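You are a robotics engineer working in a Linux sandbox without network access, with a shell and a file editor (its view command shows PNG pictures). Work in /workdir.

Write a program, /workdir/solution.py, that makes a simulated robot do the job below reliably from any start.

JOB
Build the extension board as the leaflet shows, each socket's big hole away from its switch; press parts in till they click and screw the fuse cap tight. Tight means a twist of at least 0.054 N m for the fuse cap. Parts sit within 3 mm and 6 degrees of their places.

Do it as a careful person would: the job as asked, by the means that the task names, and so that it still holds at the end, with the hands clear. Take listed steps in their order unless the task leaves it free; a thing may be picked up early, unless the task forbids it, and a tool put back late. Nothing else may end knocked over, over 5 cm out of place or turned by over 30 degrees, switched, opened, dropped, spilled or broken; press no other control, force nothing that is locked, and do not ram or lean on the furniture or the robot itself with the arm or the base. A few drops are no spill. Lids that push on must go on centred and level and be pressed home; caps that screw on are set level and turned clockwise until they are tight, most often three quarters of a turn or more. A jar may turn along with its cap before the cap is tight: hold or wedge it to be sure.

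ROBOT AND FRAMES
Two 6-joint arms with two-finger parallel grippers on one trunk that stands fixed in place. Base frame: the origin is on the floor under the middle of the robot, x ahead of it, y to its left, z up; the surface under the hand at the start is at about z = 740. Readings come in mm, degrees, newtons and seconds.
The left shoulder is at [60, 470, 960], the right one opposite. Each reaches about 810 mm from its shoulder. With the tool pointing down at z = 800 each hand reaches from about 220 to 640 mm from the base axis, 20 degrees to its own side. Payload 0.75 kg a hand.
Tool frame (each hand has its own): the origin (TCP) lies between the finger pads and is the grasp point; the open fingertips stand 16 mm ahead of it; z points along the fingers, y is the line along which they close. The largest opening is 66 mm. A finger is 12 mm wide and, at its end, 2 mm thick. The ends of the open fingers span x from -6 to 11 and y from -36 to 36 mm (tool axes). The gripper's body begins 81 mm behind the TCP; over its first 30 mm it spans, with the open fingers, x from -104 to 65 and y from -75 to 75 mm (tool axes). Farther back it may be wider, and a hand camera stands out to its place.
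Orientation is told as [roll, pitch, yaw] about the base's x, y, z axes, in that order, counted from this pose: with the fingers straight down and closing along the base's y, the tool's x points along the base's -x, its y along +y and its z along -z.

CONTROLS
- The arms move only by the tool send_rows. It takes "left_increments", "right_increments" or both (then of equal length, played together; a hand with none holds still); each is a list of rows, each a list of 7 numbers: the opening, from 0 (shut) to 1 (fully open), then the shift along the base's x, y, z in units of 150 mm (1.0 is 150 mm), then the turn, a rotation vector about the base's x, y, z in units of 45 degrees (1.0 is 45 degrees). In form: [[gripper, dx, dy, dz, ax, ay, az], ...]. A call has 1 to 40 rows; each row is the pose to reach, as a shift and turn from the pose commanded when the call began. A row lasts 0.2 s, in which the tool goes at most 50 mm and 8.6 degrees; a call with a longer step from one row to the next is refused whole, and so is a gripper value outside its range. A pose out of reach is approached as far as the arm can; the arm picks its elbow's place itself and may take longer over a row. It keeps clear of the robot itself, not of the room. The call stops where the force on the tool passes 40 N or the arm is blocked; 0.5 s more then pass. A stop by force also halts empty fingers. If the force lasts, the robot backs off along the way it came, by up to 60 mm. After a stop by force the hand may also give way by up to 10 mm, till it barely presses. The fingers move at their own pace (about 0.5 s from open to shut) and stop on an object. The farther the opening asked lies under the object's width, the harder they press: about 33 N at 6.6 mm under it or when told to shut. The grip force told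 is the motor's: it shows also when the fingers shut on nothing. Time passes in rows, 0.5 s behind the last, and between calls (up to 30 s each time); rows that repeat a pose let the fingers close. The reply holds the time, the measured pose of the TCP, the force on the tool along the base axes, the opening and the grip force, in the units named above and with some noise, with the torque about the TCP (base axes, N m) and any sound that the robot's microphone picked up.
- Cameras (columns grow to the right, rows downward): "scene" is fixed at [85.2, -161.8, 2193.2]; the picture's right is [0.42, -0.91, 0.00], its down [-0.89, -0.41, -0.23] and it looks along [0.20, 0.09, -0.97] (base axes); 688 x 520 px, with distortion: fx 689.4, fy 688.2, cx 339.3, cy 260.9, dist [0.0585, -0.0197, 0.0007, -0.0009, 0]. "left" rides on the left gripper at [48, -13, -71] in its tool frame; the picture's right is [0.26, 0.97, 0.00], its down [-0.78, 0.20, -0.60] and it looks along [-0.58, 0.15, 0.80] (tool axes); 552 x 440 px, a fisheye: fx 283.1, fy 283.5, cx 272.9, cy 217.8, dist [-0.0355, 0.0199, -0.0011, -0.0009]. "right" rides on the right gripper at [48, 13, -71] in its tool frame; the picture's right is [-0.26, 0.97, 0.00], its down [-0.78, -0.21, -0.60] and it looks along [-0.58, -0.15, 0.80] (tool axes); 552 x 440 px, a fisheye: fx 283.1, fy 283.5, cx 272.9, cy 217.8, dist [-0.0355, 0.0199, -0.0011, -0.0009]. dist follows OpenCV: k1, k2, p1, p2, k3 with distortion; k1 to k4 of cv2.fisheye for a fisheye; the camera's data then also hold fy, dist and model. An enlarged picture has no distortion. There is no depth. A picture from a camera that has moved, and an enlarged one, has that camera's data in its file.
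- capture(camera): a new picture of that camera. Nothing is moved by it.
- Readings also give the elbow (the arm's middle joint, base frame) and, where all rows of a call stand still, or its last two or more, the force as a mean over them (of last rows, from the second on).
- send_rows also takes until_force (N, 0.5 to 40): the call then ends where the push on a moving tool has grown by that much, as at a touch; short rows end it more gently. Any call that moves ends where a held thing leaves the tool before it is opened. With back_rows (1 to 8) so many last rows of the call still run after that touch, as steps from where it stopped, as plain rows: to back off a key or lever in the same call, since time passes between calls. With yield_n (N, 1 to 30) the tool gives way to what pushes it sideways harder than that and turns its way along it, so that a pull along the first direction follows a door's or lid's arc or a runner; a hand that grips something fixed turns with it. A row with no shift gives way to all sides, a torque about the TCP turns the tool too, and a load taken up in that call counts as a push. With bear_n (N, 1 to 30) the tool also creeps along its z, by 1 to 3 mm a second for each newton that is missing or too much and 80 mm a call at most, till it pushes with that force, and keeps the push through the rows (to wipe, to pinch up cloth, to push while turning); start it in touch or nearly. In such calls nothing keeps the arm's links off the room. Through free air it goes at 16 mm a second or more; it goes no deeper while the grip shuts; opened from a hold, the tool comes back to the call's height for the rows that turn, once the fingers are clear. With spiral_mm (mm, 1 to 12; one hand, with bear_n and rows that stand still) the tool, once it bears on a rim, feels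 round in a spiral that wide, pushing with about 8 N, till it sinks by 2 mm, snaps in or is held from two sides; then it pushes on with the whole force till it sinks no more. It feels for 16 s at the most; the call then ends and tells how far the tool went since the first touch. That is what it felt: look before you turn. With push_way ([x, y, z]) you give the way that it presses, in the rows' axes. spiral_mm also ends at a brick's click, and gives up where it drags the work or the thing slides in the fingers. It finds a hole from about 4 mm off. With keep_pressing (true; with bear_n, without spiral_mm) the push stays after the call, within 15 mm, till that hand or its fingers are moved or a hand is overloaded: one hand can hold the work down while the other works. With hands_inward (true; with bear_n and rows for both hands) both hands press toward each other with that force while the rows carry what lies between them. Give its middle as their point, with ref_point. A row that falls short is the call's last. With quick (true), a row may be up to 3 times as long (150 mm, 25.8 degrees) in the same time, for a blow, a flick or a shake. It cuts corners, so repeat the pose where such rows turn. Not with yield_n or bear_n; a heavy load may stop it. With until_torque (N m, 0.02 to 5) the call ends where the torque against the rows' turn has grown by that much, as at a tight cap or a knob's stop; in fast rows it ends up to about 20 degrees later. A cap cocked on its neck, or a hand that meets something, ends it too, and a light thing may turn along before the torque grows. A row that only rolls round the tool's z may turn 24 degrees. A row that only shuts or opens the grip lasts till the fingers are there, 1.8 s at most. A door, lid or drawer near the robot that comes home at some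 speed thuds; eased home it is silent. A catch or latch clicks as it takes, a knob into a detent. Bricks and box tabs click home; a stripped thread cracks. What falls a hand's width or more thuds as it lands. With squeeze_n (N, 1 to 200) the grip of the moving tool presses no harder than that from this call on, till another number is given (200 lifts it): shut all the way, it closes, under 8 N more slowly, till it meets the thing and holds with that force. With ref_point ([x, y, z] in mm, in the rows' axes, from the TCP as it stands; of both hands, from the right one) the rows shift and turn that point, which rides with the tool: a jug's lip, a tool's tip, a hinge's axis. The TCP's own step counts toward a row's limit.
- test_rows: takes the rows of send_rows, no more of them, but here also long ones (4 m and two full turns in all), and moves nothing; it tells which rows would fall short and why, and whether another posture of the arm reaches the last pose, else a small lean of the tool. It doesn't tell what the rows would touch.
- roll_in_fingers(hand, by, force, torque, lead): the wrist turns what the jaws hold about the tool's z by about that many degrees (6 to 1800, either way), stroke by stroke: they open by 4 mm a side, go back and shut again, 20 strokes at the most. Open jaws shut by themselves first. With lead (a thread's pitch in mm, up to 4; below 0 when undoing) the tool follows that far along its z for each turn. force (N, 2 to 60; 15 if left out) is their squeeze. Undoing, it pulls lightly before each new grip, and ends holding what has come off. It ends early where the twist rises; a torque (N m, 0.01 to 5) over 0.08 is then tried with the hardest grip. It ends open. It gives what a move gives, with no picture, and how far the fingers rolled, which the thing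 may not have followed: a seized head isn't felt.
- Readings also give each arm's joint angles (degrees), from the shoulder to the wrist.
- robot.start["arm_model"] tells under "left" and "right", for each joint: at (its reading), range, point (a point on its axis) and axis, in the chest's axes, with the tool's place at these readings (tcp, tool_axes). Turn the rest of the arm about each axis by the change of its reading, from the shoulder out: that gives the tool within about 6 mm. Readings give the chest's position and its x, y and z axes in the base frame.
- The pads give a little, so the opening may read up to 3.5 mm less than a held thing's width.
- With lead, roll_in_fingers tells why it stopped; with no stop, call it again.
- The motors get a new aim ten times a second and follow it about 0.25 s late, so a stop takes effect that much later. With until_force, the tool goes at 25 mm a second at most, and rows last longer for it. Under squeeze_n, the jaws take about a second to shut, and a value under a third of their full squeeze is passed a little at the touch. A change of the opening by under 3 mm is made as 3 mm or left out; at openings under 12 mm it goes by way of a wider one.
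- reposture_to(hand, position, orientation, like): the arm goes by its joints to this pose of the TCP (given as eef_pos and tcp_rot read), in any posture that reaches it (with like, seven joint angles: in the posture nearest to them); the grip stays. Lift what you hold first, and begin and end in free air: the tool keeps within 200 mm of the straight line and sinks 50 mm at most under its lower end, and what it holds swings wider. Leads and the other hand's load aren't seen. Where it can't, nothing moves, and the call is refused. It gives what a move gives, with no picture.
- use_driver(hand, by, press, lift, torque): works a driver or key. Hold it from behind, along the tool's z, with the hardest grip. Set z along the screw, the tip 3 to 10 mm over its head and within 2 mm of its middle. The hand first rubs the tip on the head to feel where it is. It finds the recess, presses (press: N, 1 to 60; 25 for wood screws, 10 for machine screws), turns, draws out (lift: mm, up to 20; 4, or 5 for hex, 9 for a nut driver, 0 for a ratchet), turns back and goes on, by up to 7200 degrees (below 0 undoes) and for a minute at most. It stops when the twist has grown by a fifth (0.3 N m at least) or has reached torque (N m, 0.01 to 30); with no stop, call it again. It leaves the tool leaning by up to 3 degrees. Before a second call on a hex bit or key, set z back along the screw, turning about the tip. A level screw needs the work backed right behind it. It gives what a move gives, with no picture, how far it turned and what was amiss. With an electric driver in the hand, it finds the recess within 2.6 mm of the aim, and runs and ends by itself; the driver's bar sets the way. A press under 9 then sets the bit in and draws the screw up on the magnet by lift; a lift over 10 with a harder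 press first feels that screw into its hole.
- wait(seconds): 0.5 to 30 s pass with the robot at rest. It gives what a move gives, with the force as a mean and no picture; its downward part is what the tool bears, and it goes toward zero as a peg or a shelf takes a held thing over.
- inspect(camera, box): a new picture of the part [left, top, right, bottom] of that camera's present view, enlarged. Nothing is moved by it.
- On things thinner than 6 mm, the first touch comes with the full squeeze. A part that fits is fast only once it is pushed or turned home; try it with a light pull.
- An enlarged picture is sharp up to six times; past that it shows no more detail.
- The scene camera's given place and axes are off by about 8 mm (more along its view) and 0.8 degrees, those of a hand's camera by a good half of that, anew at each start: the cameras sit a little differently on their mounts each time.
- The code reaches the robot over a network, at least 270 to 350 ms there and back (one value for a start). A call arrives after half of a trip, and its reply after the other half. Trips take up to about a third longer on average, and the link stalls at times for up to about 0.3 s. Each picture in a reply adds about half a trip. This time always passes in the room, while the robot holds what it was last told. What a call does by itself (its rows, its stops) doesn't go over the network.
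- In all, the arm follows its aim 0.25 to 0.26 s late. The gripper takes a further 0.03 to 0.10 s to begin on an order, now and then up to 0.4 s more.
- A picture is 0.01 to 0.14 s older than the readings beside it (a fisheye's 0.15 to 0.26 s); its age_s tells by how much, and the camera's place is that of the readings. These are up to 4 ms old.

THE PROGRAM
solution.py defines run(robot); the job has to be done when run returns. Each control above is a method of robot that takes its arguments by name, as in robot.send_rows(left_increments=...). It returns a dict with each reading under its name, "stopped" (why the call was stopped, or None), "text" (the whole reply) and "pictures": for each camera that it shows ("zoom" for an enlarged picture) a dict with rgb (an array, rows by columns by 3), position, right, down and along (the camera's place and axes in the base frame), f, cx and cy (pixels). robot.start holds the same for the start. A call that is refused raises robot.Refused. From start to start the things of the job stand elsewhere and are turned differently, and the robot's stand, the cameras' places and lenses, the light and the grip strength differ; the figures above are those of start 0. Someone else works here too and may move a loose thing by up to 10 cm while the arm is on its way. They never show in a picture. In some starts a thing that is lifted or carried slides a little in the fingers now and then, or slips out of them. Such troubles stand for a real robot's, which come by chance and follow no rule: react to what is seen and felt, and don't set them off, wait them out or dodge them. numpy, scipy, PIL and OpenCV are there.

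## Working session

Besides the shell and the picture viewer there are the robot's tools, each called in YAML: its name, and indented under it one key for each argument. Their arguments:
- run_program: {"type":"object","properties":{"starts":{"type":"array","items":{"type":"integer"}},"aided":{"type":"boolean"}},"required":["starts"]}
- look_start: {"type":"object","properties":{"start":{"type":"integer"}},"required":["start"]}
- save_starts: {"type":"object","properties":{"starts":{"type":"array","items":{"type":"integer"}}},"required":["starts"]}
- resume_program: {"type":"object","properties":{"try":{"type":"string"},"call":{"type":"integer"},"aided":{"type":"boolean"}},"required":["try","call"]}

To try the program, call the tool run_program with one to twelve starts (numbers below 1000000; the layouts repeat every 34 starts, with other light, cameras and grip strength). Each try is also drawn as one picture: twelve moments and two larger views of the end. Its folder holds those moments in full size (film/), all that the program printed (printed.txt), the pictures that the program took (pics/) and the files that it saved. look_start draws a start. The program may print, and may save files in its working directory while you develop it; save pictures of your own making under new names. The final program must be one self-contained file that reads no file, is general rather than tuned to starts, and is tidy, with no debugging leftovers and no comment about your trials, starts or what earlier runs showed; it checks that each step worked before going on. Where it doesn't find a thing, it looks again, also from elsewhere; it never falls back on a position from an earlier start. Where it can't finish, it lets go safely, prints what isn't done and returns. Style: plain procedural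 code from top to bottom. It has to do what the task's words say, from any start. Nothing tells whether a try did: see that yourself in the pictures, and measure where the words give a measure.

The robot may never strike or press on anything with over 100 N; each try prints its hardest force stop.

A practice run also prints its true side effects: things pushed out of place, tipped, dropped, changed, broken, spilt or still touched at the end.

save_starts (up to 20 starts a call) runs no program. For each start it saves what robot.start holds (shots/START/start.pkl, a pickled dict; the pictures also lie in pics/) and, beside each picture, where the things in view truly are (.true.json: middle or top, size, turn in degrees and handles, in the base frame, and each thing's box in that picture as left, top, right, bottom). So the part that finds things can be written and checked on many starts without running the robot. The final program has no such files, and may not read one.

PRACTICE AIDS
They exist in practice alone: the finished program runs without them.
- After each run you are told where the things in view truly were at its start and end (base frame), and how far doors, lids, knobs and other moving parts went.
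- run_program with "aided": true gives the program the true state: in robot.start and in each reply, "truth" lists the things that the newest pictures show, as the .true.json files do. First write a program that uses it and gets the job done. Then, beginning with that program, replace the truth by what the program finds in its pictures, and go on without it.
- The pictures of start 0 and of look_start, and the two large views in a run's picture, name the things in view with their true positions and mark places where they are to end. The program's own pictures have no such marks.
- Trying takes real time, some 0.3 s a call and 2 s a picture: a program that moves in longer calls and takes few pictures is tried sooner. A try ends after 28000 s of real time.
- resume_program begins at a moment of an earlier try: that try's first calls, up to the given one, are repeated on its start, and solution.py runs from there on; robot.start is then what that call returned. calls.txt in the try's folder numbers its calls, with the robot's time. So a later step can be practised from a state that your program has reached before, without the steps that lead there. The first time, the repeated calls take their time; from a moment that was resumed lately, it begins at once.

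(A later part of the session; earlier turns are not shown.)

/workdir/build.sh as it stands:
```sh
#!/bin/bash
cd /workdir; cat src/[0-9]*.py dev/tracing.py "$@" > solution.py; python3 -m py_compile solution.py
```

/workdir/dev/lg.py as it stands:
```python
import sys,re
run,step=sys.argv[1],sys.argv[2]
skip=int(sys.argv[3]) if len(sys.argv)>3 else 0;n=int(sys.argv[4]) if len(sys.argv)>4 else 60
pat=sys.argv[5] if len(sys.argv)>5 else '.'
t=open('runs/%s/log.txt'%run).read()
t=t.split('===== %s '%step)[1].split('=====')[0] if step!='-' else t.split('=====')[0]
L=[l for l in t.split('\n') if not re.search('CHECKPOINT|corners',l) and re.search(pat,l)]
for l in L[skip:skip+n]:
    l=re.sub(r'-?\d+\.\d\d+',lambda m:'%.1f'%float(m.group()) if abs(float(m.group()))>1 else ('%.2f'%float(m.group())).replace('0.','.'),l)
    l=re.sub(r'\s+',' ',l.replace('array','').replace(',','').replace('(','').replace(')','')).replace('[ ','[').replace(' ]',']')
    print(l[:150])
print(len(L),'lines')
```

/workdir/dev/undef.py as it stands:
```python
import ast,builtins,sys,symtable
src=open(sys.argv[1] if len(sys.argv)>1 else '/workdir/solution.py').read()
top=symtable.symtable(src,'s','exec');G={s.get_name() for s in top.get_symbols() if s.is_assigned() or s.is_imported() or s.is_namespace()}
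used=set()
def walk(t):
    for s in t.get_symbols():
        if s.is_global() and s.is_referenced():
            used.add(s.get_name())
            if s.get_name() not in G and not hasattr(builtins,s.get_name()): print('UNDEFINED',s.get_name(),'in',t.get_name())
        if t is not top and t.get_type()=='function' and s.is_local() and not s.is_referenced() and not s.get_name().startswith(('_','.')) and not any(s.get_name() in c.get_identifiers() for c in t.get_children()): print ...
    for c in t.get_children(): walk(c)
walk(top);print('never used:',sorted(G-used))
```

```bash
cd /workdir; cat dev/dbg.py; cat dev/tracing.py | head -60; cat dev/strip.py; ./build.sh dev/dbg.py; cp solution.py dev/soldbg.py; python3 dev/undef.py; cp -r src src_bak_082
```

```text
def off(world,arm,place): 
    P=inv(world['board']['pose']@place)@held_pose(arm);return np.r_[P[:3,3],rotvec(P[:3,:3])]
def cstate(world,arm,place,sg):
    F=FEET[arm['held']['kind']];a,b=F['size'];guide=F['guide']
    M=inv(world['board']['pose']@place)@held_pose(arm);c=np.r_[sg*(a,b)/2,0]
    p=apply(M,c)-c
    return np.r_[(rz(-heading(sg))[:2,:2]@p[:2] if arm['held']['kind'] in ROUND else p[:2]*np.sign(sg))*np.sign(F['spare']),guide-p[2],rotvec(M[:3,:3])]
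_scene_tiles=scene_tiles
def scene_tiles(world):
    tiles=_scene_tiles(world)
    if not os.path.exists('tiles.pkl'): pickle.dump([{k:v for k,v in t.items() if k!='smooth'} for t in tiles],open('tiles.pkl','wb'))
    return tiles
_restore=restore
def restore(robot,f):
    w=_restore(robot,f)
    if 'top' not in w: w['top']=add_contrast(top_view(pickle.load(open(os.path.dirname(f)+'/tiles.pkl','rb')),WORK_LOW,WORK_HIGH))['top']
    return w
import pickle,time,os,sys
from PIL import Image
np.set_printoptions(precision=2,suppress=True,linewidth=220)
TRACE={'n':0,'world':None}
import builtins
def log(*a,**k):
    with open('log.txt','a') as f: builtins.print(*a,file=f)
def print(*a,**k):
    log(*a);builtins.print(*a,flush=True)
def trace(*a,picture=None,fits=()):
    tag=''
    if picture is not None:
        TRACE['n']+=1;tag='#%d'%TRACE['n']
        im=(255*(picture['rgb']/255.)**.7).astype(np.uint8)
        for r in fits:
            if r is None: continue
            px=project(picture,apply(r['pose'],r['edges']['points']))[0]
            for (u,v),m in zip(px,r['matched']):
                cv2.circle(im,(int(round(u)),int(round(v))),1,(0,255,0) if m>.5 else (255,0,255),-1)
        Image.fromarray(im).save('o%03d.jpg'%TRACE['n'],quality=88)
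        pickle.dump({'jpg':cv2.imencode('.jpg',picture['rgb'],[1,96])[1],**{k:v for k,v in picture.items() if k not in('rgb','smooth')},
           'fits':[r and r['pose'] for r in fits],'tag':a[:2],'arms':{h:{k:v for k,v in arm.items() if k!='lens'} for h,arm in TRACE['world']['arms'].items()},
           'things':TRACE['world']['things']},open('p%03d.pkl'%TRACE['n'],'wb'))
    log('[%d]'%TRACE['world']['robot'].calls,*[str(x).replace('np.float64','') for x in a],tag,flush=True)
KNOWN=('time_s','eef_pos','tcp_rot','wrist_force','mean force','moment','opening','gripper_force','joint angles','elbow','chest position','chest axes','stops so far')
class Counted:
    def __init__(s,robot,calls=0): s.r=robot;s.calls=calls;s.start=robot.start;s.Refused=robot.Refused;s.last=robot.start
    def __getattr__(s,name):
        def f(**k):
            r=getattr(s.r,name)(**k);s.calls+=1;s.last=r
            extra=[l for l in r['text'].split('\n') if l.split(':')[0].replace('left_','').replace('right_','') not in KNOWN and 'joints allow' not in l and name!='inspect']
            if extra: log('[%d] ROBOT'%s.calls,name,' | '.join(extra)[:400])
            return r
        return f
def checkpoint(world,name):
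    pickle.dump({**{k:v for k,v in world.items() if k not in('robot','room','table')},'table':np.packbits(world['table']),'calls':world['robot'].calls,'start':{'pictures':{'scene':world['robot'].start['pictures']['scene']}}},open('ck_%s.pkl'%name,'wb'))
    log('CHECKPOINT',name,world['robot'].calls)
def restore(robot,f):
    w=pickle.load(open(f,'rb'));w['robot']=Counted(robot,w['calls']);w['robot'].start=w['start'];TRACE['world']=w
    w['table']=np.unpackbits(w['table']).reshape(MAP_SIZE)>0;w['room']=room_heights(w);take_readings(w,robot.start);return w
TUNE={}
"""Makes the final solution.py out of src/."""
import glob,re,sys
t=''.join(open(f).read().rstrip('\n')+'\n\n\n' for f in sorted(glob.glob('/workdir/src/[0-9]*.py'))).rstrip('\n')+'\n'
t='\n'.join(l for l in t.split('\n') if not re.match(r'\s*(if not attempt: )?(trace|checkpoint)\(',l))
def sub(a,b):
    global t
    assert t.count(a)==1,(a,t.count(a));t=t.replace(a,b)
sub('    robot = Counted(robot)\n','')
sub('    TRACE["world"] = world\n','')
sub('        world["step"] = number\n','')
sub('''    build(world, 0)


def build(world, first):
    for number, (kind, place) in list(enumerate(STEPS))[first:]:''','''    for number, (kind, place) in enumerate(STEPS):''')
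sub(', "merit": merit}','}')
t=re.sub(r'\n{4,}','\n\n\n',t)
assert not re.search(r'trace|checkpoint|TRACE|Counted|cstate',t)
open(sys.argv[1] if len(sys.argv)>1 else '/workdir/solution.py','w').write(t)
compile(t,'solution.py','exec')
print(len(t.split('\n')),'lines')
unused x in lathe
unused y in lathe
unused diameter in lathe
unused T in placed
unused seen in refine
unused world in enlarge
unused ys in enlarge
unused side in fence_off
unused rests in find_things
unused spacing in frame_points
unused spacing in finger_points
unused without in relief
unused stations in resample
unused T in sensitivity
unused maps in options
unused inserting in options
unused tools in options
unused but in board_model
unused kind in things_of
unused states in things_of
unused yaws in search_round
unused thing in neighbours
unused reach in neighbours
unused doubt in best_fit
unused enough in look_in_hand
unused kind in tilted_poses
unused corner in tilted_poses
unused tried in best_corner
unused guide in work_in
unused others in lift_out
unused maps in come_over
unused k in log
unused k in print
never used: ['TUNE', '_', 'grasps_of', 'rail_faces', 'run', 'sys', 'time']
```

run_program:
  starts: [103,104,105,106,107,108,109,110,111,112,113,114]

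```text
start 103: the program ran to its end; ended at 1872 s after 884 calls; force stops 0; side effects: none; picture: runs/082_start103/film.png
truly, at the start (base frame, mm): board shell middle [385.0, 230.0, 757.0], turned -90.0 degrees; earth rail middle [551.0, 478.0, 748.0], turned -101.0 degrees; neutral rail middle [327.0, 499.0, 748.0], turned -90.0 degrees; live rail middle [262.0, 538.0, 748.0], turned 89.0 degrees; surge guard middle [273.0, 113.0, 748.0], turned -87.0 degrees; grid frame middle [445.0, 535.0, 746.0], turned -90.0 degrees; socket module middle [240.0, 386.0, 754.0], turned 95.0 degrees; switch module middle [234.0, 60.0, 751.0], turned 85.0 degrees; socket module middle [269.0, 275.0, 754.0], turned 29.0 degrees; switch module middle [488.0, 84.0, 751.0], turned 138.0 degrees; socket module middle [274.0, 171.0, 754.0], turned -104.0 degrees; switch module middle [334.0, -262.0, 751.0], turned 88.0 degrees; socket module middle [314.0, 7.0, 754.0], turned -5.0 degrees; switch module middle [355.0, -198.0, 751.0], turned -18.0 degrees; charging module middle [250.0, -77.0, 751.0], turned -134.0 degrees; pilot lamp middle [367.0, 485.0, 747.0], turned -139.0 degrees
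truly, at the end (base frame, mm): board shell middle [390.0, 233.0, 757.0], turned -90.0 degrees; earth rail middle [417.0, 213.0, 754.0], turned -90.0 degrees; neutral rail middle [390.0, 213.0, 754.0], turned 90.0 degrees; live rail middle [363.0, 213.0, 754.0], turned -90.0 degrees; surge guard middle [389.0, 341.0, 754.0], turned -89.0 degrees; grid frame middle [390.0, 233.0, 775.0], turned -90.0 degrees; socket module middle [414.0, 133.0, 778.0], turned -89.0 degrees; switch module middle [360.0, 133.0, 778.0], turned -89.0 degrees; socket module middle [414.0, 185.0, 778.0], turned -89.0 degrees; switch module middle [360.0, 185.0, 778.0], turned -88.0 degrees; socket module middle [414.0, 237.0, 778.0], turned -89.0 degrees; switch module middle [360.0, 237.0, 778.0], turned -90.0 degrees; socket module middle [413.0, 289.0, 778.0], turned -90.0 degrees; switch module middle [359.0, 289.0, 778.0], turned -90.0 degrees; charging module middle [413.0, 339.0, 778.0], turned 90.0 degrees; pilot lamp middle [359.0, 319.0, 779.0], turned 95.0 degrees
Setback: the lamp isn't where it was.
The extension board is built and its fuse cap is tight.

start 104: the program ran to its end; ended at 1989 s after 907 calls; force stops 0; side effects: none; picture: runs/082_start104/film.png
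truly, at the start (base frame, mm): board shell middle [435.0, 130.0, 757.0], turned -90.0 degrees; earth rail middle [456.0, 516.0, 748.0], turned -104.0 degrees; neutral rail middle [371.0, 472.0, 748.0], turned -102.0 degrees; live rail middle [292.0, 434.0, 748.0], turned -77.0 degrees; cartridge fuse middle [570.0, 22.0, 760.0], turned -83.0 degrees; surge guard middle [268.0, 60.0, 748.0], turned -143.0 degrees; grid frame middle [608.0, 495.0, 746.0], turned -80.0 degrees; socket module middle [330.0, 250.0, 754.0], turned 134.0 degrees; switch module middle [395.0, -213.0, 751.0], turned 169.0 degrees; socket module middle [253.0, 154.0, 754.0], turned -78.0 degrees; switch module middle [345.0, 160.0, 751.0], turned 97.0 degrees; socket module middle [547.0, 249.0, 754.0], turned -90.0 degrees; switch module middle [377.0, -281.0, 751.0], turned -20.0 degrees; socket module middle [303.0, -13.0, 754.0], turned -87.0 degrees; switch module middle [253.0, -221.0, 751.0], turned -104.0 degrees; charging module middle [316.0, -258.0, 751.0], turned 28.0 degrees
truly, at the end (base frame, mm): board shell middle [435.0, 126.0, 757.0], turned -91.0 degrees; earth rail middle [461.0, 106.0, 754.0], turned 89.0 degrees; neutral rail middle [434.0, 106.0, 754.0], turned 89.0 degrees; live rail middle [407.0, 106.0, 754.0], turned -91.0 degrees; surge guard middle [437.0, 234.0, 754.0], turned -91.0 degrees; grid frame middle [435.0, 126.0, 775.0], turned -91.0 degrees; socket module middle [458.0, 77.0, 778.0], turned -92.0 degrees; switch module middle [405.0, 131.0, 778.0], turned -91.0 degrees; socket module middle [456.0, 25.0, 778.0], turned -91.0 degrees; switch module middle [402.0, 27.0, 778.0], turned 87.0 degrees; socket module middle [459.0, 129.0, 778.0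], turned -91.0 degrees; switch module middle [404.0, 79.0, 778.0], turned -90.0 degrees; socket module middle [460.0, 181.0, 778.0], turned -91.0 degrees; switch module middle [406.0, 183.0, 778.0], turned 88.0 degrees; charging module middle [461.0, 231.0, 778.0], turned 88.0 degrees; pilot lamp middle [407.0, 213.0, 779.0], turned -4.0 degrees
Setback: the neutral rail isn't where it was.
Setback: the charger isn't where it was.
The extension board is built and its fuse cap is tight.

start 105: the program ran to its end; ended at 2302 s after 1072 calls; force stops 0; side effects: none; picture: runs/082_start105/film.png
truly, at the start (base frame, mm): board shell middle [485.0, 180.0, 757.0], turned -90.0 degrees; earth rail middle [408.0, 519.0, 748.0], turned -92.0 degrees; neutral rail middle [363.0, 493.0, 748.0], turned -88.0 degrees; live rail middle [314.0, 457.0, 748.0], turned -101.0 degrees; surge guard middle [472.0, -258.0, 748.0], turned 163.0 degrees; grid frame middle [551.0, 573.0, 746.0], turned 84.0 degrees; socket module middle [604.0, 365.0, 754.0], turned -36.0 degrees; switch module middle [443.0, -131.0, 751.0], turned 41.0 degrees; socket module middle [373.0, 265.0, 754.0], turned 114.0 degrees; switch module middle [588.0, 91.0, 751.0], turned -159.0 degrees; socket module middle [329.0, 149.0, 754.0], turned -13.0 degrees; switch module middle [352.0, -316.0, 751.0], turned -67.0 degrees; socket module middle [300.0, 79.0, 754.0], turned -85.0 degrees; switch module middle [305.0, -218.0, 751.0], turned 121.0 degrees; charging module middle [382.0, -168.0, 751.0], turned -164.0 degrees; pilot lamp middle [622.0, 147.0, 747.0], turned 53.0 degrees
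truly, at the end (base frame, mm): board shell middle [491.0, 174.0, 757.0], turned -89.0 degrees; earth rail middle [518.0, 154.0, 754.0], turned 91.0 degrees; neutral rail middle [491.0, 154.0, 754.0], turned 91.0 degrees; live rail middle [464.0, 153.0, 754.0], turned -89.0 degrees; surge guard middle [489.0, 282.0, 754.0], turned -89.0 degrees; grid frame middle [491.0, 174.0, 775.0], turned -89.0 degrees; socket module middle [516.0, 74.0, 778.0], turned -89.0 degrees; switch module middle [462.0, 73.0, 778.0], turned 90.0 degrees; socket module middle [515.0, 178.0, 778.0], turned -89.0 degrees; switch module middle [462.0, 125.0, 778.0], turned 90.0 degrees; socket module middle [516.0, 126.0, 778.0], turned -89.0 degrees; switch module middle [460.0, 229.0, 778.0], turned 91.0 degrees; socket module middle [514.0, 230.0, 778.0], turned -89.0 degrees; switch module middle [461.0, 177.0, 778.0], turned 90.0 degrees; charging module middle [513.0, 280.0, 778.0], turned 91.0 degrees; pilot lamp middle [459.0, 259.0, 779.0], turned -118.0 degrees
Setback: the charger isn't where it was.
Setback: the lamp isn't where it was.
The extension board is built and its fuse cap is tight.

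start 106: the program ran to its end; ended at 2497 s after 1189 calls; force stops 0; side effects: none; picture: runs/082_start106/film.png
truly, at the start (base frame, mm): board shell middle [431.0, 94.0, 757.0], turned -88.0 degrees; earth rail middle [388.0, 455.0, 748.0], turned 94.0 degrees; neutral rail middle [319.0, 372.0, 748.0], turned 78.0 degrees; live rail middle [251.0, 344.0, 748.0], turned -93.0 degrees; cartridge fuse middle [549.0, 42.0, 760.0], turned -84.0 degrees; surge guard middle [337.0, -188.0, 748.0], turned 140.0 degrees; grid frame middle [502.0, 407.0, 746.0], turned -95.0 degrees; socket module middle [308.0, 0.0, 754.0], turned -20.0 degrees; switch module middle [432.0, -372.0, 751.0], turned 17.0 degrees; socket module middle [254.0, 163.0, 754.0], turned -102.0 degrees; switch module middle [440.0, -209.0, 751.0], turned -31.0 degrees; socket module middle [487.0, -107.0, 754.0], turned 86.0 degrees; switch module middle [340.0, -346.0, 751.0], turned -19.0 degrees; socket module middle [268.0, -77.0, 754.0], turned 37.0 degrees; switch module middle [274.0, -268.0, 751.0], turned -23.0 degrees; charging module middle [302.0, 93.0, 751.0], turned -173.0 degrees
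truly, at the end (base frame, mm): board shell middle [433.0, 104.0, 757.0], turned -88.0 degrees; earth rail middle [461.0, 85.0, 754.0], turned -88.0 degrees; neutral rail middle [434.0, 84.0, 754.0], turned -88.0 degrees; live rail middle [407.0, 82.0, 754.0], turned 92.0 degrees; cartridge fuse middle [399.0, 216.0, 796.0], turned -166.0 degrees; surge guard middle [429.0, 212.0, 754.0], turned -88.0 degrees; grid frame middle [433.0, 104.0, 775.0], turned -88.0 degrees; socket module middle [457.0, 109.0, 778.0], turned -88.0 degrees; switch module middle [403.0, 107.0, 778.0], turned -87.0 degrees; socket module middle [455.0, 161.0, 778.0], turned -88.0 degrees; switch module middle [401.0, 159.0, 778.0], turned -88.0 degrees; socket module middle [461.0, 5.0, 778.0], turned -88.0 degrees; switch module middle [405.0, 55.0, 778.0], turned -87.0 degrees; socket module middle [459.0, 57.0, 778.0], turned -88.0 degrees; switch module middle [407.0, 3.0, 778.0], turned -87.0 degrees; charging module middle [453.0, 211.0, 778.0], turned -87.0 degrees
Setback: the socket isn't where it was.
Setback: the socket has slid in the fingers.
Setback: the cover has slid in the fingers.
The extension board is built and its fuse cap is tight.

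start 107: the program ran to its end; ended at 2214 s after 1053 calls; force stops 0; side effects: none; picture: runs/082_start107/film.png
truly, at the start (base frame, mm): board shell middle [485.0, 180.0, 757.0], turned -90.0 degrees; earth rail middle [415.0, 497.0, 748.0], turned 88.0 degrees; neutral rail middle [365.0, 462.0, 748.0], turned -95.0 degrees; live rail middle [288.0, 445.0, 748.0], turned -99.0 degrees; surge guard middle [557.0, -245.0, 748.0], turned -24.0 degrees; grid frame middle [582.0, 590.0, 746.0], turned -97.0 degrees; socket module middle [489.0, 394.0, 754.0], turned -123.0 degrees; switch module middle [401.0, -230.0, 751.0], turned 4.0 degrees; socket module middle [376.0, 295.0, 754.0], turned 112.0 degrees; switch module middle [351.0, -1.0, 751.0], turned 111.0 degrees; socket module middle [308.0, 109.0, 754.0], turned -76.0 degrees; switch module middle [460.0, 10.0, 751.0], turned 167.0 degrees; socket module middle [561.0, -10.0, 754.0], turned 155.0 degrees; switch module middle [360.0, -113.0, 751.0], turned 80.0 degrees; charging module middle [401.0, -353.0, 751.0], turned 60.0 degrees; pilot lamp middle [289.0, 309.0, 747.0], turned 66.0 degrees
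truly, at the end (base frame, mm): board shell middle [487.0, 176.0, 757.0], turned -88.0 degrees; earth rail middle [515.0, 157.0, 754.0], turned -88.0 degrees; neutral rail middle [488.0, 157.0, 754.0], turned -88.0 degrees; live rail middle [461.0, 155.0, 754.0], turned -88.0 degrees; surge guard middle [484.0, 284.0, 754.0], turned 92.0 degrees; grid frame middle [487.0, 176.0, 775.0], turned -88.0 degrees; socket module middle [511.0, 181.0, 778.0], turned -88.0 degrees; switch module middle [459.0, 127.0, 778.0], turned 91.0 degrees; socket module middle [513.0, 129.0, 778.0], turned -88.0 degrees; switch module middle [455.0, 231.0, 778.0], turned -89.0 degrees; socket module middle [509.0, 233.0, 778.0], turned -88.0 degrees; switch module middle [460.0, 75.0, 778.0], turned 91.0 degrees; socket module middle [514.0, 77.0, 778.0], turned -88.0 degrees; switch module middle [457.0, 179.0, 778.0], turned -87.0 degrees; charging module middle [507.0, 283.0, 778.0], turned -89.0 degrees; pilot lamp middle [454.0, 261.0, 779.0], turned -176.0 degrees
The extension board is built and its fuse cap is tight.

start 108: the program ran to its end; ended at 2404 s after 1097 calls; force stops 0; side effects: none; picture: runs/082_start108/film.png
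truly, at the start (base frame, mm): board shell middle [484.0, 135.0, 757.0], turned -93.0 degrees; earth rail middle [460.0, 439.0, 748.0], turned -98.0 degrees; neutral rail middle [373.0, 454.0, 748.0], turned -101.0 degrees; live rail middle [286.0, 447.0, 748.0], turned -86.0 degrees; surge guard middle [656.0, -135.0, 748.0], turned -67.0 degrees; grid frame middle [613.0, 536.0, 746.0], turned -63.0 degrees; socket module middle [368.0, 242.0, 754.0], turned -170.0 degrees; switch module middle [432.0, -248.0, 751.0], turned 46.0 degrees; socket module middle [372.0, 154.0, 754.0], turned -78.0 degrees; switch module middle [308.0, -219.0, 751.0], turned -161.0 degrees; socket module middle [350.0, 73.0, 754.0], turned 97.0 degrees; switch module middle [390.0, -50.0, 751.0], turned -15.0 degrees; socket module middle [303.0, -35.0, 754.0], turned 68.0 degrees; switch module middle [523.0, -336.0, 751.0], turned -115.0 degrees; charging module middle [397.0, -318.0, 751.0], turned -85.0 degrees; pilot lamp middle [299.0, 313.0, 747.0], turned -150.0 degrees
truly, at the end (base frame, mm): board shell middle [490.0, 133.0, 757.0], turned -93.0 degrees; earth rail middle [516.0, 111.0, 754.0], turned 87.0 degrees; neutral rail middle [489.0, 112.0, 754.0], turned 87.0 degrees; live rail middle [461.0, 114.0, 754.0], turned 87.0 degrees; grid frame middle [490.0, 133.0, 775.0], turned -93.0 degrees; socket module middle [517.0, 187.0, 778.0], turned -93.0 degrees; switch module middle [460.0, 138.0, 778.0], turned 86.0 degrees; socket module middle [511.0, 84.0, 778.0], turned -93.0 degrees; switch module middle [455.0, 34.0, 778.0], turned 88.0 degrees; socket module middle [514.0, 135.0, 778.0], turned -93.0 degrees; switch module middle [463.0, 190.0, 778.0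], turned 86.0 degrees; socket module middle [509.0, 32.0, 778.0], turned -93.0 degrees; switch module middle [457.0, 86.0, 778.0], turned 86.0 degrees; charging module middle [519.0, 237.0, 778.0], turned -94.0 degrees; pilot lamp middle [464.0, 220.0, 779.0], turned -2.0 degrees; fuse holder middle [466.0, 247.0, 782.0], turned 65.0 degrees
Setback: the socket has slid in the fingers.
Setback: the switch has slid in the fingers.
Setback: the fuse has slipped out of the fingers.
The extension board is built and its fuse cap is tight.

start 109: the program ran to its end; ended at 2635 s after 1173 calls; force stops 1, the hardest at 45 N; side effects: none; picture: runs/082_start109/film.png
truly, at the start (base frame, mm): board shell middle [435.0, 30.0, 757.0], turned -90.0 degrees; earth rail middle [365.0, 325.0, 748.0], turned -85.0 degrees; neutral rail middle [320.0, 340.0, 748.0], turned -90.0 degrees; live rail middle [259.0, 336.0, 748.0], turned -106.0 degrees; cartridge fuse middle [545.0, -25.0, 760.0], turned -90.0 degrees; surge guard middle [349.0, -269.0, 748.0], turned 135.0 degrees; grid frame middle [562.0, 414.0, 746.0], turned -142.0 degrees; socket module middle [264.0, 183.0, 754.0], turned 180.0 degrees; switch module middle [343.0, -183.0, 751.0], turned -41.0 degrees; socket module middle [331.0, 95.0, 754.0], turned -133.0 degrees; switch module middle [606.0, -204.0, 751.0], turned 24.0 degrees; socket module middle [250.0, 108.0, 754.0], turned 179.0 degrees; switch module middle [289.0, -306.0, 751.0], turned 83.0 degrees; socket module middle [310.0, -48.0, 754.0], turned -66.0 degrees; switch module middle [238.0, -22.0, 751.0], turned 90.0 degrees; charging module middle [270.0, -188.0, 751.0], turned 132.0 degrees
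truly, at the end (base frame, mm): board shell middle [441.0, 41.0, 757.0], turned -92.0 degrees; earth rail middle [467.0, 20.0, 754.0], turned 88.0 degrees; neutral rail middle [440.0, 21.0, 754.0], turned 88.0 degrees; live rail middle [413.0, 22.0, 754.0], turned -92.0 degrees; cartridge fuse middle [414.0, 155.0, 796.0], turned -32.0 degrees; surge guard middle [444.0, 149.0, 754.0], turned -91.0 degrees; grid frame middle [441.0, 41.0, 775.0], turned -92.0 degrees; socket module middle [467.0, 96.0, 778.0], turned -92.0 degrees; switch module middle [413.0, 98.0, 778.0], turned -91.0 degrees; socket module middle [465.0, 44.0, 778.0], turned -92.0 degrees; switch module middle [409.0, -6.0, 778.0], turned -91.0 degrees; socket module middle [462.0, -60.0, 778.0], turned -92.0 degrees; switch module middle [411.0, 46.0, 778.0], turned 88.0 degrees; socket module middle [463.0, -8.0, 778.0], turned -91.0 degrees; switch module middle [408.0, -58.0, 778.0], turned -91.0 degrees; charging module middle [468.0, 146.0, 778.0], turned 87.0 degrees
Setback: the live rail has slipped out of the fingers.
Setback: the live rail has slipped out of the fingers.
Setback: the frame has slipped out of the fingers.
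Setback: the cover has slid in the fingers.
Setback: the cover has slipped out of the fingers.
Setback: the cover has slipped out of the fingers.
Setback: the cover has slid in the fingers.
The extension board is built and its fuse cap is tight.

start 110: the program ran to its end; ended at 4708 s after 928 calls; force stops 0; side effects: none; picture: runs/082_start110/film.png
truly, at the start (base frame, mm): board shell middle [449.0, 159.0, 757.0], turned 87.0 degrees; earth rail middle [355.0, 379.0, 748.0], turned 86.0 degrees; neutral rail middle [309.0, 444.0, 748.0], turned -89.0 degrees; live rail middle [248.0, 433.0, 748.0], turned -89.0 degrees; cartridge fuse middle [569.0, 101.0, 760.0], turned -107.0 degrees; surge guard middle [387.0, -276.0, 748.0], turned -150.0 degrees; grid frame middle [651.0, 450.0, 746.0], turned -17.0 degrees; socket module middle [262.0, 228.0, 754.0], turned -89.0 degrees; switch module middle [492.0, -36.0, 751.0], turned -130.0 degrees; socket module middle [333.0, 137.0, 754.0], turned -76.0 degrees; switch module middle [274.0, -316.0, 751.0], turned -89.0 degrees; socket module middle [609.0, -23.0, 754.0], turned -5.0 degrees; switch module middle [546.0, -102.0, 751.0], turned -86.0 degrees; socket module middle [324.0, -7.0, 754.0], turned 46.0 degrees; switch module middle [310.0, -181.0, 751.0], turned 55.0 degrees; charging module middle [278.0, -109.0, 751.0], turned 170.0 degrees
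truly, at the end (base frame, mm): board shell middle [449.0, 160.0, 757.0], turned 86.0 degrees; earth rail middle [424.0, 181.0, 754.0], turned 86.0 degrees; neutral rail middle [450.0, 180.0, 754.0], turned 86.0 degrees; live rail middle [477.0, 178.0, 754.0], turned -94.0 degrees; cartridge fuse middle [569.0, 101.0, 760.0], turned -107.0 degrees; surge guard middle [387.0, -276.0, 748.0], turned -150.0 degrees; grid frame middle [651.0, 450.0, 746.0], turned -17.0 degrees; socket module middle [262.0, 228.0, 754.0], turned -89.0 degrees; switch module middle [492.0, -36.0, 751.0], turned -130.0 degrees; socket module middle [333.0, 137.0, 754.0], turned -76.0 degrees; switch module middle [274.0, -316.0, 751.0], turned -89.0 degrees; socket module middle [614.0, -8.0, 754.0], turned 67.0 degrees; switch module middle [546.0, -102.0, 751.0], turned -86.0 degrees; socket module middle [324.0, -7.0, 754.0], turned 46.0 degrees; switch module middle [310.0, -181.0, 751.0], turned 55.0 degrees; charging module middle [278.0, -109.0, 751.0], turned 170.0 degrees
Setback: no surge guard is to be found.
Setback: no surge guard is to be found.
Setback: no surge guard is to be found.
Setback: no surge guard is to be found.
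Setback: no surge guard is to be found.
Setback: no surge guard is to be found.
Setback: no surge guard is to be found.
Setback: no surge guard is to be found.
Not done: surge guard, frame, charger, socket, socket, socket, socket, switch, switch, switch, switch, holder, lamp, cover, fuse, cap.

start 111: the program ran to its end; ended at 2152 s after 967 calls; force stops 0; side effects: none; picture: runs/082_start111/film.png
truly, at the start (base frame, mm): board shell middle [414.0, 37.0, 757.0], turned 78.0 degrees; earth rail middle [418.0, 374.0, 748.0], turned 86.0 degrees; neutral rail middle [315.0, 365.0, 748.0], turned -85.0 degrees; live rail middle [247.0, 372.0, 748.0], turned -82.0 degrees; cartridge fuse middle [553.0, -62.0, 760.0], turned -117.0 degrees; surge guard middle [293.0, -239.0, 748.0], turned 19.0 degrees; grid frame middle [585.0, 389.0, 746.0], turned 85.0 degrees; socket module middle [287.0, 196.0, 754.0], turned 6.0 degrees; switch module middle [280.0, -375.0, 751.0], turned 78.0 degrees; socket module middle [281.0, 106.0, 754.0], turned 30.0 degrees; switch module middle [384.0, -471.0, 751.0], turned 7.0 degrees; socket module middle [245.0, 12.0, 754.0], turned -82.0 degrees; switch module middle [340.0, -392.0, 751.0], turned -142.0 degrees; socket module middle [265.0, -106.0, 754.0], turned -86.0 degrees; switch module middle [357.0, -312.0, 751.0], turned -97.0 degrees; charging module middle [336.0, -147.0, 751.0], turned 44.0 degrees
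truly, at the end (base frame, mm): board shell middle [412.0, 41.0, 757.0], turned 75.0 degrees; neutral rail middle [417.0, 60.0, 754.0], turned -105.0 degrees; live rail middle [443.0, 54.0, 754.0], turned 75.0 degrees; surge guard middle [384.0, -64.0, 754.0], turned 74.0 degrees; grid frame middle [412.0, 41.0, 775.0], turned 75.0 degrees; socket module middle [401.0, 93.0, 778.0], turned 76.0 degrees; switch module middle [466.0, 130.0, 778.0], turned 74.0 degrees; socket module middle [387.0, 43.0, 778.0], turned 75.0 degrees; switch module middle [453.0, 80.0, 778.0], turned -104.0 degrees; socket module middle [414.0, 144.0, 778.0], turned 75.0 degrees; switch module middle [440.0, 29.0, 778.0], turned 75.0 degrees; socket module middle [374.0, -7.0, 778.0], turned 76.0 degrees; switch module middle [426.0, -21.0, 778.0], turned -105.0 degrees; charging module middle [362.0, -56.0, 778.0], turned -104.0 degrees; pilot lamp middle [419.0, -50.0, 779.0], turned 155.0 degrees; fuse holder middle [412.0, -76.0, 782.0], turned -24.0 degrees
Setback: the socket has slid in the fingers.
The extension board is built and its fuse cap is tight.

start 112: the program ran to its end; ended at 2033 s after 940 calls; force stops 0; side effects: none; picture: runs/082_start112/film.png
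truly, at the start (base frame, mm): board shell middle [494.0, 226.0, 757.0], turned -88.0 degrees; earth rail middle [419.0, 538.0, 748.0], turned -87.0 degrees; neutral rail middle [336.0, 546.0, 748.0], turned -120.0 degrees; live rail middle [481.0, 666.0, 748.0], turned -91.0 degrees; surge guard middle [290.0, -52.0, 748.0], turned 153.0 degrees; grid frame middle [578.0, 546.0, 746.0], turned -84.0 degrees; socket module middle [343.0, 352.0, 754.0], turned 100.0 degrees; switch module middle [332.0, -235.0, 751.0], turned 93.0 degrees; socket module middle [316.0, 261.0, 754.0], turned -94.0 degrees; switch module middle [435.0, -292.0, 751.0], turned 10.0 degrees; socket module middle [364.0, 176.0, 754.0], turned -51.0 degrees; switch module middle [398.0, 272.0, 751.0], turned -89.0 degrees; socket module middle [329.0, 76.0, 754.0], turned -147.0 degrees; switch module middle [379.0, -178.0, 751.0], turned -83.0 degrees; charging module middle [346.0, 14.0, 751.0], turned -88.0 degrees; pilot lamp middle [616.0, 348.0, 747.0], turned 162.0 degrees
truly, at the end (base frame, mm): board shell middle [498.0, 222.0, 757.0], turned -90.0 degrees; earth rail middle [525.0, 202.0, 754.0], turned 90.0 degrees; neutral rail middle [498.0, 201.0, 754.0], turned 90.0 degrees; live rail middle [471.0, 201.0, 754.0], turned -90.0 degrees; surge guard middle [498.0, 330.0, 754.0], turned -89.0 degrees; grid frame middle [498.0, 222.0, 775.0], turned -90.0 degrees; socket module middle [522.0, 173.0, 778.0], turned -90.0 degrees; switch module middle [468.0, 226.0, 778.0], turned -91.0 degrees; socket module middle [522.0, 121.0, 778.0], turned -90.0 degrees; switch module middle [468.0, 174.0, 778.0], turned 89.0 degrees; socket module middle [522.0, 225.0, 778.0], turned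 -90.0 degrees; switch module middle [468.0, 122.0, 778.0], turned 89.0 degrees; socket module middle [522.0, 277.0, 778.0], turned -90.0 degrees; switch module middle [468.0, 278.0, 778.0], turned 90.0 degrees; charging module middle [522.0, 327.0, 778.0], turned 89.0 degrees; pilot lamp middle [468.0, 308.0, 779.0], turned 163.0 degrees
Setback: the cover has slipped out of the fingers.
Setback: the cover has slipped out of the fingers.
The extension board is built and its fuse cap is tight.

start 113: the program ran to its end; ended at 2202 s after 1077 calls; force stops 0; side effects: none; picture: runs/082_start113/film.png
truly, at the start (base frame, mm): board shell middle [444.0, 120.0, 757.0], turned -89.0 degrees; earth rail middle [537.0, 340.0, 748.0], turned -162.0 degrees; neutral rail middle [316.0, 474.0, 748.0], turned -91.0 degrees; live rail middle [237.0, 361.0, 748.0], turned -97.0 degrees; cartridge fuse middle [547.0, 78.0, 760.0], turned -90.0 degrees; surge guard middle [314.0, -264.0, 748.0], turned 151.0 degrees; grid frame middle [493.0, 514.0, 746.0], turned -25.0 degrees; socket module middle [326.0, 266.0, 754.0], turned 167.0 degrees; switch module middle [247.0, -280.0, 751.0], turned 158.0 degrees; socket module middle [270.0, 157.0, 754.0], turned 114.0 degrees; switch module middle [385.0, -369.0, 751.0], turned -87.0 degrees; socket module middle [255.0, 45.0, 754.0], turned -116.0 degrees; switch module middle [379.0, -429.0, 751.0], turned 7.0 degrees; socket module middle [336.0, 41.0, 754.0], turned -46.0 degrees; switch module middle [250.0, -213.0, 751.0], turned 41.0 degrees; charging module middle [329.0, -177.0, 751.0], turned 61.0 degrees
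truly, at the end (base frame, mm): board shell middle [445.0, 120.0, 757.0], turned -89.0 degrees; neutral rail middle [446.0, 100.0, 754.0], turned -89.0 degrees; live rail middle [419.0, 100.0, 754.0], turned -89.0 degrees; surge guard middle [443.0, 228.0, 754.0], turned -89.0 degrees; grid frame middle [445.0, 120.0, 775.0], turned -89.0 degrees; socket module middle [470.0, 73.0, 778.0], turned -89.0 degrees; switch module middle [415.0, 124.0, 778.0], turned -89.0 degrees; socket module middle [469.0, 125.0, 778.0], turned -89.0 degrees; switch module middle [414.0, 176.0, 778.0], turned 91.0 degrees; socket module middle [468.0, 177.0, 778.0], turned -89.0 degrees; switch module middle [416.0, 72.0, 778.0], turned -88.0 degrees; socket module middle [471.0, 21.0, 778.0], turned -89.0 degrees; switch module middle [417.0, 20.0, 778.0], turned -88.0 degrees; charging module middle [467.0, 227.0, 778.0], turned 90.0 degrees; pilot lamp middle [413.0, 206.0, 779.0], turned -148.0 degrees; fuse holder middle [413.0, 233.0, 782.0], turned -9.0 degrees
Setback: the frame has slipped out of the fingers.
Setback: the frame has slid in the fingers.
Setback: the socket has slid in the fingers.
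The extension board is built and its fuse cap is tight.

start 114: the program ran to its end; ended at 2752 s after 1221 calls; force stops 0; side effects: none; picture: runs/082_start114/film.png
truly, at the start (base frame, mm): board shell middle [396.0, 15.0, 757.0], turned -88.0 degrees; earth rail middle [360.0, 379.0, 748.0], turned -105.0 degrees; neutral rail middle [256.0, 400.0, 748.0], turned 88.0 degrees; live rail middle [306.0, 380.0, 748.0], turned -90.0 degrees; cartridge fuse middle [492.0, 15.0, 760.0], turned -96.0 degrees; surge guard middle [244.0, -447.0, 748.0], turned 87.0 degrees; grid frame middle [507.0, 354.0, 746.0], turned 108.0 degrees; socket module middle [305.0, 218.0, 754.0], turned 159.0 degrees; switch module middle [294.0, -162.0, 751.0], turned 21.0 degrees; socket module middle [221.0, 225.0, 754.0], turned 172.0 degrees; switch module middle [229.0, -228.0, 751.0], turned -138.0 degrees; socket module middle [270.0, -95.0, 754.0], turned -11.0 degrees; switch module middle [224.0, -304.0, 751.0], turned -102.0 degrees; socket module middle [267.0, 108.0, 754.0], turned -155.0 degrees; switch module middle [338.0, -402.0, 751.0], turned 40.0 degrees; charging module middle [254.0, -28.0, 751.0], turned 96.0 degrees
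truly, at the end (base frame, mm): board shell middle [391.0, 13.0, 757.0], turned -84.0 degrees; earth rail middle [421.0, -5.0, 754.0], turned 96.0 degrees; neutral rail middle [394.0, -8.0, 754.0], turned -84.0 degrees; live rail middle [367.0, -11.0, 754.0], turned 96.0 degrees; surge guard middle [379.0, 120.0, 754.0], turned -83.0 degrees; grid frame middle [391.0, 13.0, 775.0], turned -83.0 degrees; socket module middle [409.0, 71.0, 778.0], turned -84.0 degrees; switch module middle [355.0, 65.0, 778.0], turned -82.0 degrees; socket module middle [427.0, -84.0, 778.0], turned -83.0 degrees; switch module middle [367.0, -39.0, 778.0], turned -83.0 degrees; socket module middle [421.0, -32.0, 778.0], turned -83.0 degrees; switch module middle [373.0, -90.0, 778.0], turned -82.0 degrees; socket module middle [415.0, 19.0, 778.0], turned -83.0 degrees; switch module middle [361.0, 13.0, 778.0], turned -82.0 degrees; charging module middle [403.0, 121.0, 778.0], turned 96.0 degrees; pilot lamp middle [351.0, 94.0, 779.0], turned 6.0 degrees
Setback: the fingers haven't shut on the neutral rail.
Setback: the frame has slid in the fingers.
Setback: the socket has slipped out of the fingers.
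Setback: the holder has slid in the fingers.
The extension board is built and its fuse cap is tight.
```

```bash
cd /workdir; python3 dev/lg.py 082_start110 - 0 60 | cut -c1-260; ls runs/082_start110 | head -30
```

```text
[10] ['shell' .78 'block' .89 'frame' .61 'socket' .97 'socket' .94 'live rail' .86 'earth rail' .84 'neutral rail' .83 'cap' .98 'holder' .65] 
[12] view left [-35. 16. 89. 0. 75. 5.] .64 [0.] #1
[14] view left [27. -18. 147. -67. 69. -35.] .84 [1. 0.] #2
[17] view left [-81. 53. 43. 54. 112. 128.] .78 [1. 0. 1.] #3
[20] view left [-26. 65. 25. -23. 110. -110.] .86 [2. 1. 2. 1.] #4
[23] view left [-54. -9. 142. 73. 24. 123.] .84 [3. 1. 4. 1. 1.] #5
[26] view left [16. 37. 72. -52. 101. -80.] .91 [3. 1. 4. 2. 2. 2.] #6
[28] view left [-66. -18. 122. 25. 57. -116.] .78 [3. 1. 5. 2. 2. 2. 2.] #7
[30] view left [-70. 34. 56. 28. 100. -128.] .81 [3. 1. 5. 3. 2. 2. 1. 0.] #8
[32] view left [-11. 48. 48. -23. 103. 127.] .87 [4. 1. 3. 4. 2. 2. 2. 1. 3.] #9
[34] view left [2. 19. 123. -64. 51. 70.] .87 [4. 1. 3. 5. 2. 2. 1. 1. 2. 0.] #10
[36] view left [-68. 28. 126. 78. 62. -11.] .78 [4. 1. 3. 5. 2. 2. 2. 1. 2. 0. 1.] #11
[36] errors [1.1 -.05 .39 -1.1 .75 -.14 -5.3 44.3 .74 -.11 -.06 7.0 -7.6 -.66 .21 -.15 .07] [.09 0.1 .06 .02 .04 0.5 .51 .66 .69 .06 .09 .36 .55 .38 .
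[39] view right [61. 46. 52. -1. 52. 2.] .79 [0.] #12
[41] view right [77. 17. 107. -87. 31. -53.] .83 [0. 1.] #13
[43] view right [44. 17. 106. 85. 30. 36.] .84 [1. 1. 0.] #14
[45] view right [29. 50. 48. 60. 69. 113.] .88 [1. 3. 1. 1.] #15
[47] view right [69. 19. 87. -12. 30. 118.] .81 [1. 2. 1. 1. 1.] #16
[50] view right [72. 66. 44. -64. 31. -122.] .83 [1. 2. 1. 1. 1. 3.] #17
[52] view right [52. 16. 97. 16. 23. -120.] .79 [2. 2. 1. 1. 2. 3. 2.] #18
[54] view right [45. 49. 27. 17. 80. -115.] .89 [2. 3. 1. 1. 2. 3. 4. 17.] #19
[57] view right [53. 63. 50. 67. 25. 120.] 0.7 [2. 3. 1. 2. 2. 3. 5. 17. 1.] #20
[59] view right [64. 63. 31. -13. 61. 128.] .87 [3. 3. 1. 3. 2. 3. 5. 15. 1. 4.] #21
[61] view right [40. 29. 73. 45. 60. 3.] .82 [2. 3. 1. 3. 2. 3. 5. 18. 1. 4. 1.] #22
[61] errors [1.3 -.55 .65 -2.6 1.1 1.4 7.6 47.7 2.9 -.56 .24 4.1 1.9 -4. .06 .03 .01] [.14 .23 .08 .04 .04 .52 1.4 1.1 1.1 .18 .16 .39 .54 .78 .06 .06
[73] look frame .75 [42.6 -25.7 -.82 0.2 .08 .81] #23
[75] look holder None None #24
[75] found {'surge guard': 1 'charger': 1 'socket': 2 'switch': 4 'holder': 1 'lamp': 1 'cover': 1} ['switch' [478. -4.] .86 'lamp' [352. 100.] .65] #
[77] look switch .85 [1.8 6.8 .61 .47 .41 -1.4] #26
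[79] look lamp None None #27
[81] found {'surge guard': 1 'charger': 1 'socket': 2 'switch': 3 'holder': 1 'lamp': 1 'cover': 1} ['socket' [320. 40.] .94 'socket' [255. 275.] .93 
[83] look socket 1.0 [.35 -.15 1.5 .16 .12 .15] #29
[85] look socket 1.0 [.05 -1.4 .97 .02 0.3 .31] #30
[87] look lamp .77 [1.1 -0.7 -.51 -.04 -0. 2.1] #31
[89] look charger .38 [2.9 4.3 .73 0. -.11 -.04] #32
[91] look switch 0.2 [2.9 -.99 .06 -0. -.01 -1.3] #33
[93] look switch .26 [2.5 1.4 .17 0. -.11 -.86] #34
[95] look switch 0.2 [3.2 -9.7 .73 .02 .09 -.12] #35
[95] found {'surge guard': 1 'charger': 1 'switch': 3 'holder': 1 'cover': 1} ['charger' [365. 111.] .71] #36
[97] look charger .39 [2.5 4.8 .33 .01 .01 -.17] #37
[97] found {'surge guard': 1 'charger': 1 'switch': 3 'holder': 1 'cover': 1} ['charger' [292. 63.] .66] #38
[99] look charger .25 [2.5 3.2 0.1 .01 .02 -.23] #39
[106] found {'surge guard': 1 'charger': 1 'switch': 3 'holder': 1 'cover': 1} ['charger' [364. 108.] .78 'switch' [369. 255.] .65 'switch' [367. 189.
[108] look charger .38 [18.6 4.7 0.4 -0. .04 179.1] #41
[111] look switch .23 [3.6 8.8 .22 -0. -.01 -.05] #42
[113] look switch .24 [3.4 9.1 .23 -0. -.03 -.19] #43
[115] look holder .26 [3.5 -.18 -.19 -.02 -.03 3.9] #44
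[117] look switch .22 [3.1 -10.9 .71 .02 0.1 -5.2] #45
[117] found {'surge guard': 1 'charger': 1 'switch': 3 'holder': 1 'cover': 1} ['charger' [366. 154.] .73] #46
[119] look charger .39 [2.6 2.9 0.6 .02 -.12 1.2] #47
[121] found {'surge guard': 1 'charger': 1 'switch': 3 'holder': 1 'cover': 1} ['charger' [371. 321.] .71] #48
[123] look charger .32 [3.5 -2.1 0.2 -.01 -.04 .11] #49
[123] found {'surge guard': 1 'charger': 1 'switch': 3 'holder': 1 'cover': 1} ['charger' [368. 242.] .64] #50
[125] look charger .33 [3.9 6.1 .38 0. -.07 1.6] #51
[125] found {'surge guard': 1 'charger': 1 'switch': 3 'holder': 1 'cover': 1} ['charger' [252. 311.] .64] #52
[127] look charger .48 [1.1 -1.5 .53 -0. -.02 1.1] #53
[134] found {'surge guard': 1 'charger': 1 'switch': 3 'holder': 1 'cover': 1} ['charger' [542. 7.] .61] #54
[137] look charger .31 [5.6 15.9 .25 -.03 -.11 -169.6] #55
[141] found {'surge guard': 1 'charger': 1 'switch': 3 'holder': 1 'cover': 1} ['holder' [528. 12.] .88 'charger' [372. 101.] .63] #56
[143] look holder .98 [.85 0.5 .24 -.09 .29 1.1] #57
87 lines
calls.txt
ck_above0.pkl
ck_above1.pkl
ck_above2.pkl
ck_cal.pkl
ck_done0.pkl
ck_done1.pkl
ck_done2.pkl
film
film.png
log.txt
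o001.jpg
o002.jpg
o003.jpg
o004.jpg
o005.jpg
o006.jpg
o007.jpg
o008.jpg
o009.jpg
o010.jpg
o011.jpg
o012.jpg
o013.jpg
o014.jpg
o015.jpg
o016.jpg
o017.jpg
o018.jpg
o019.jpg
```

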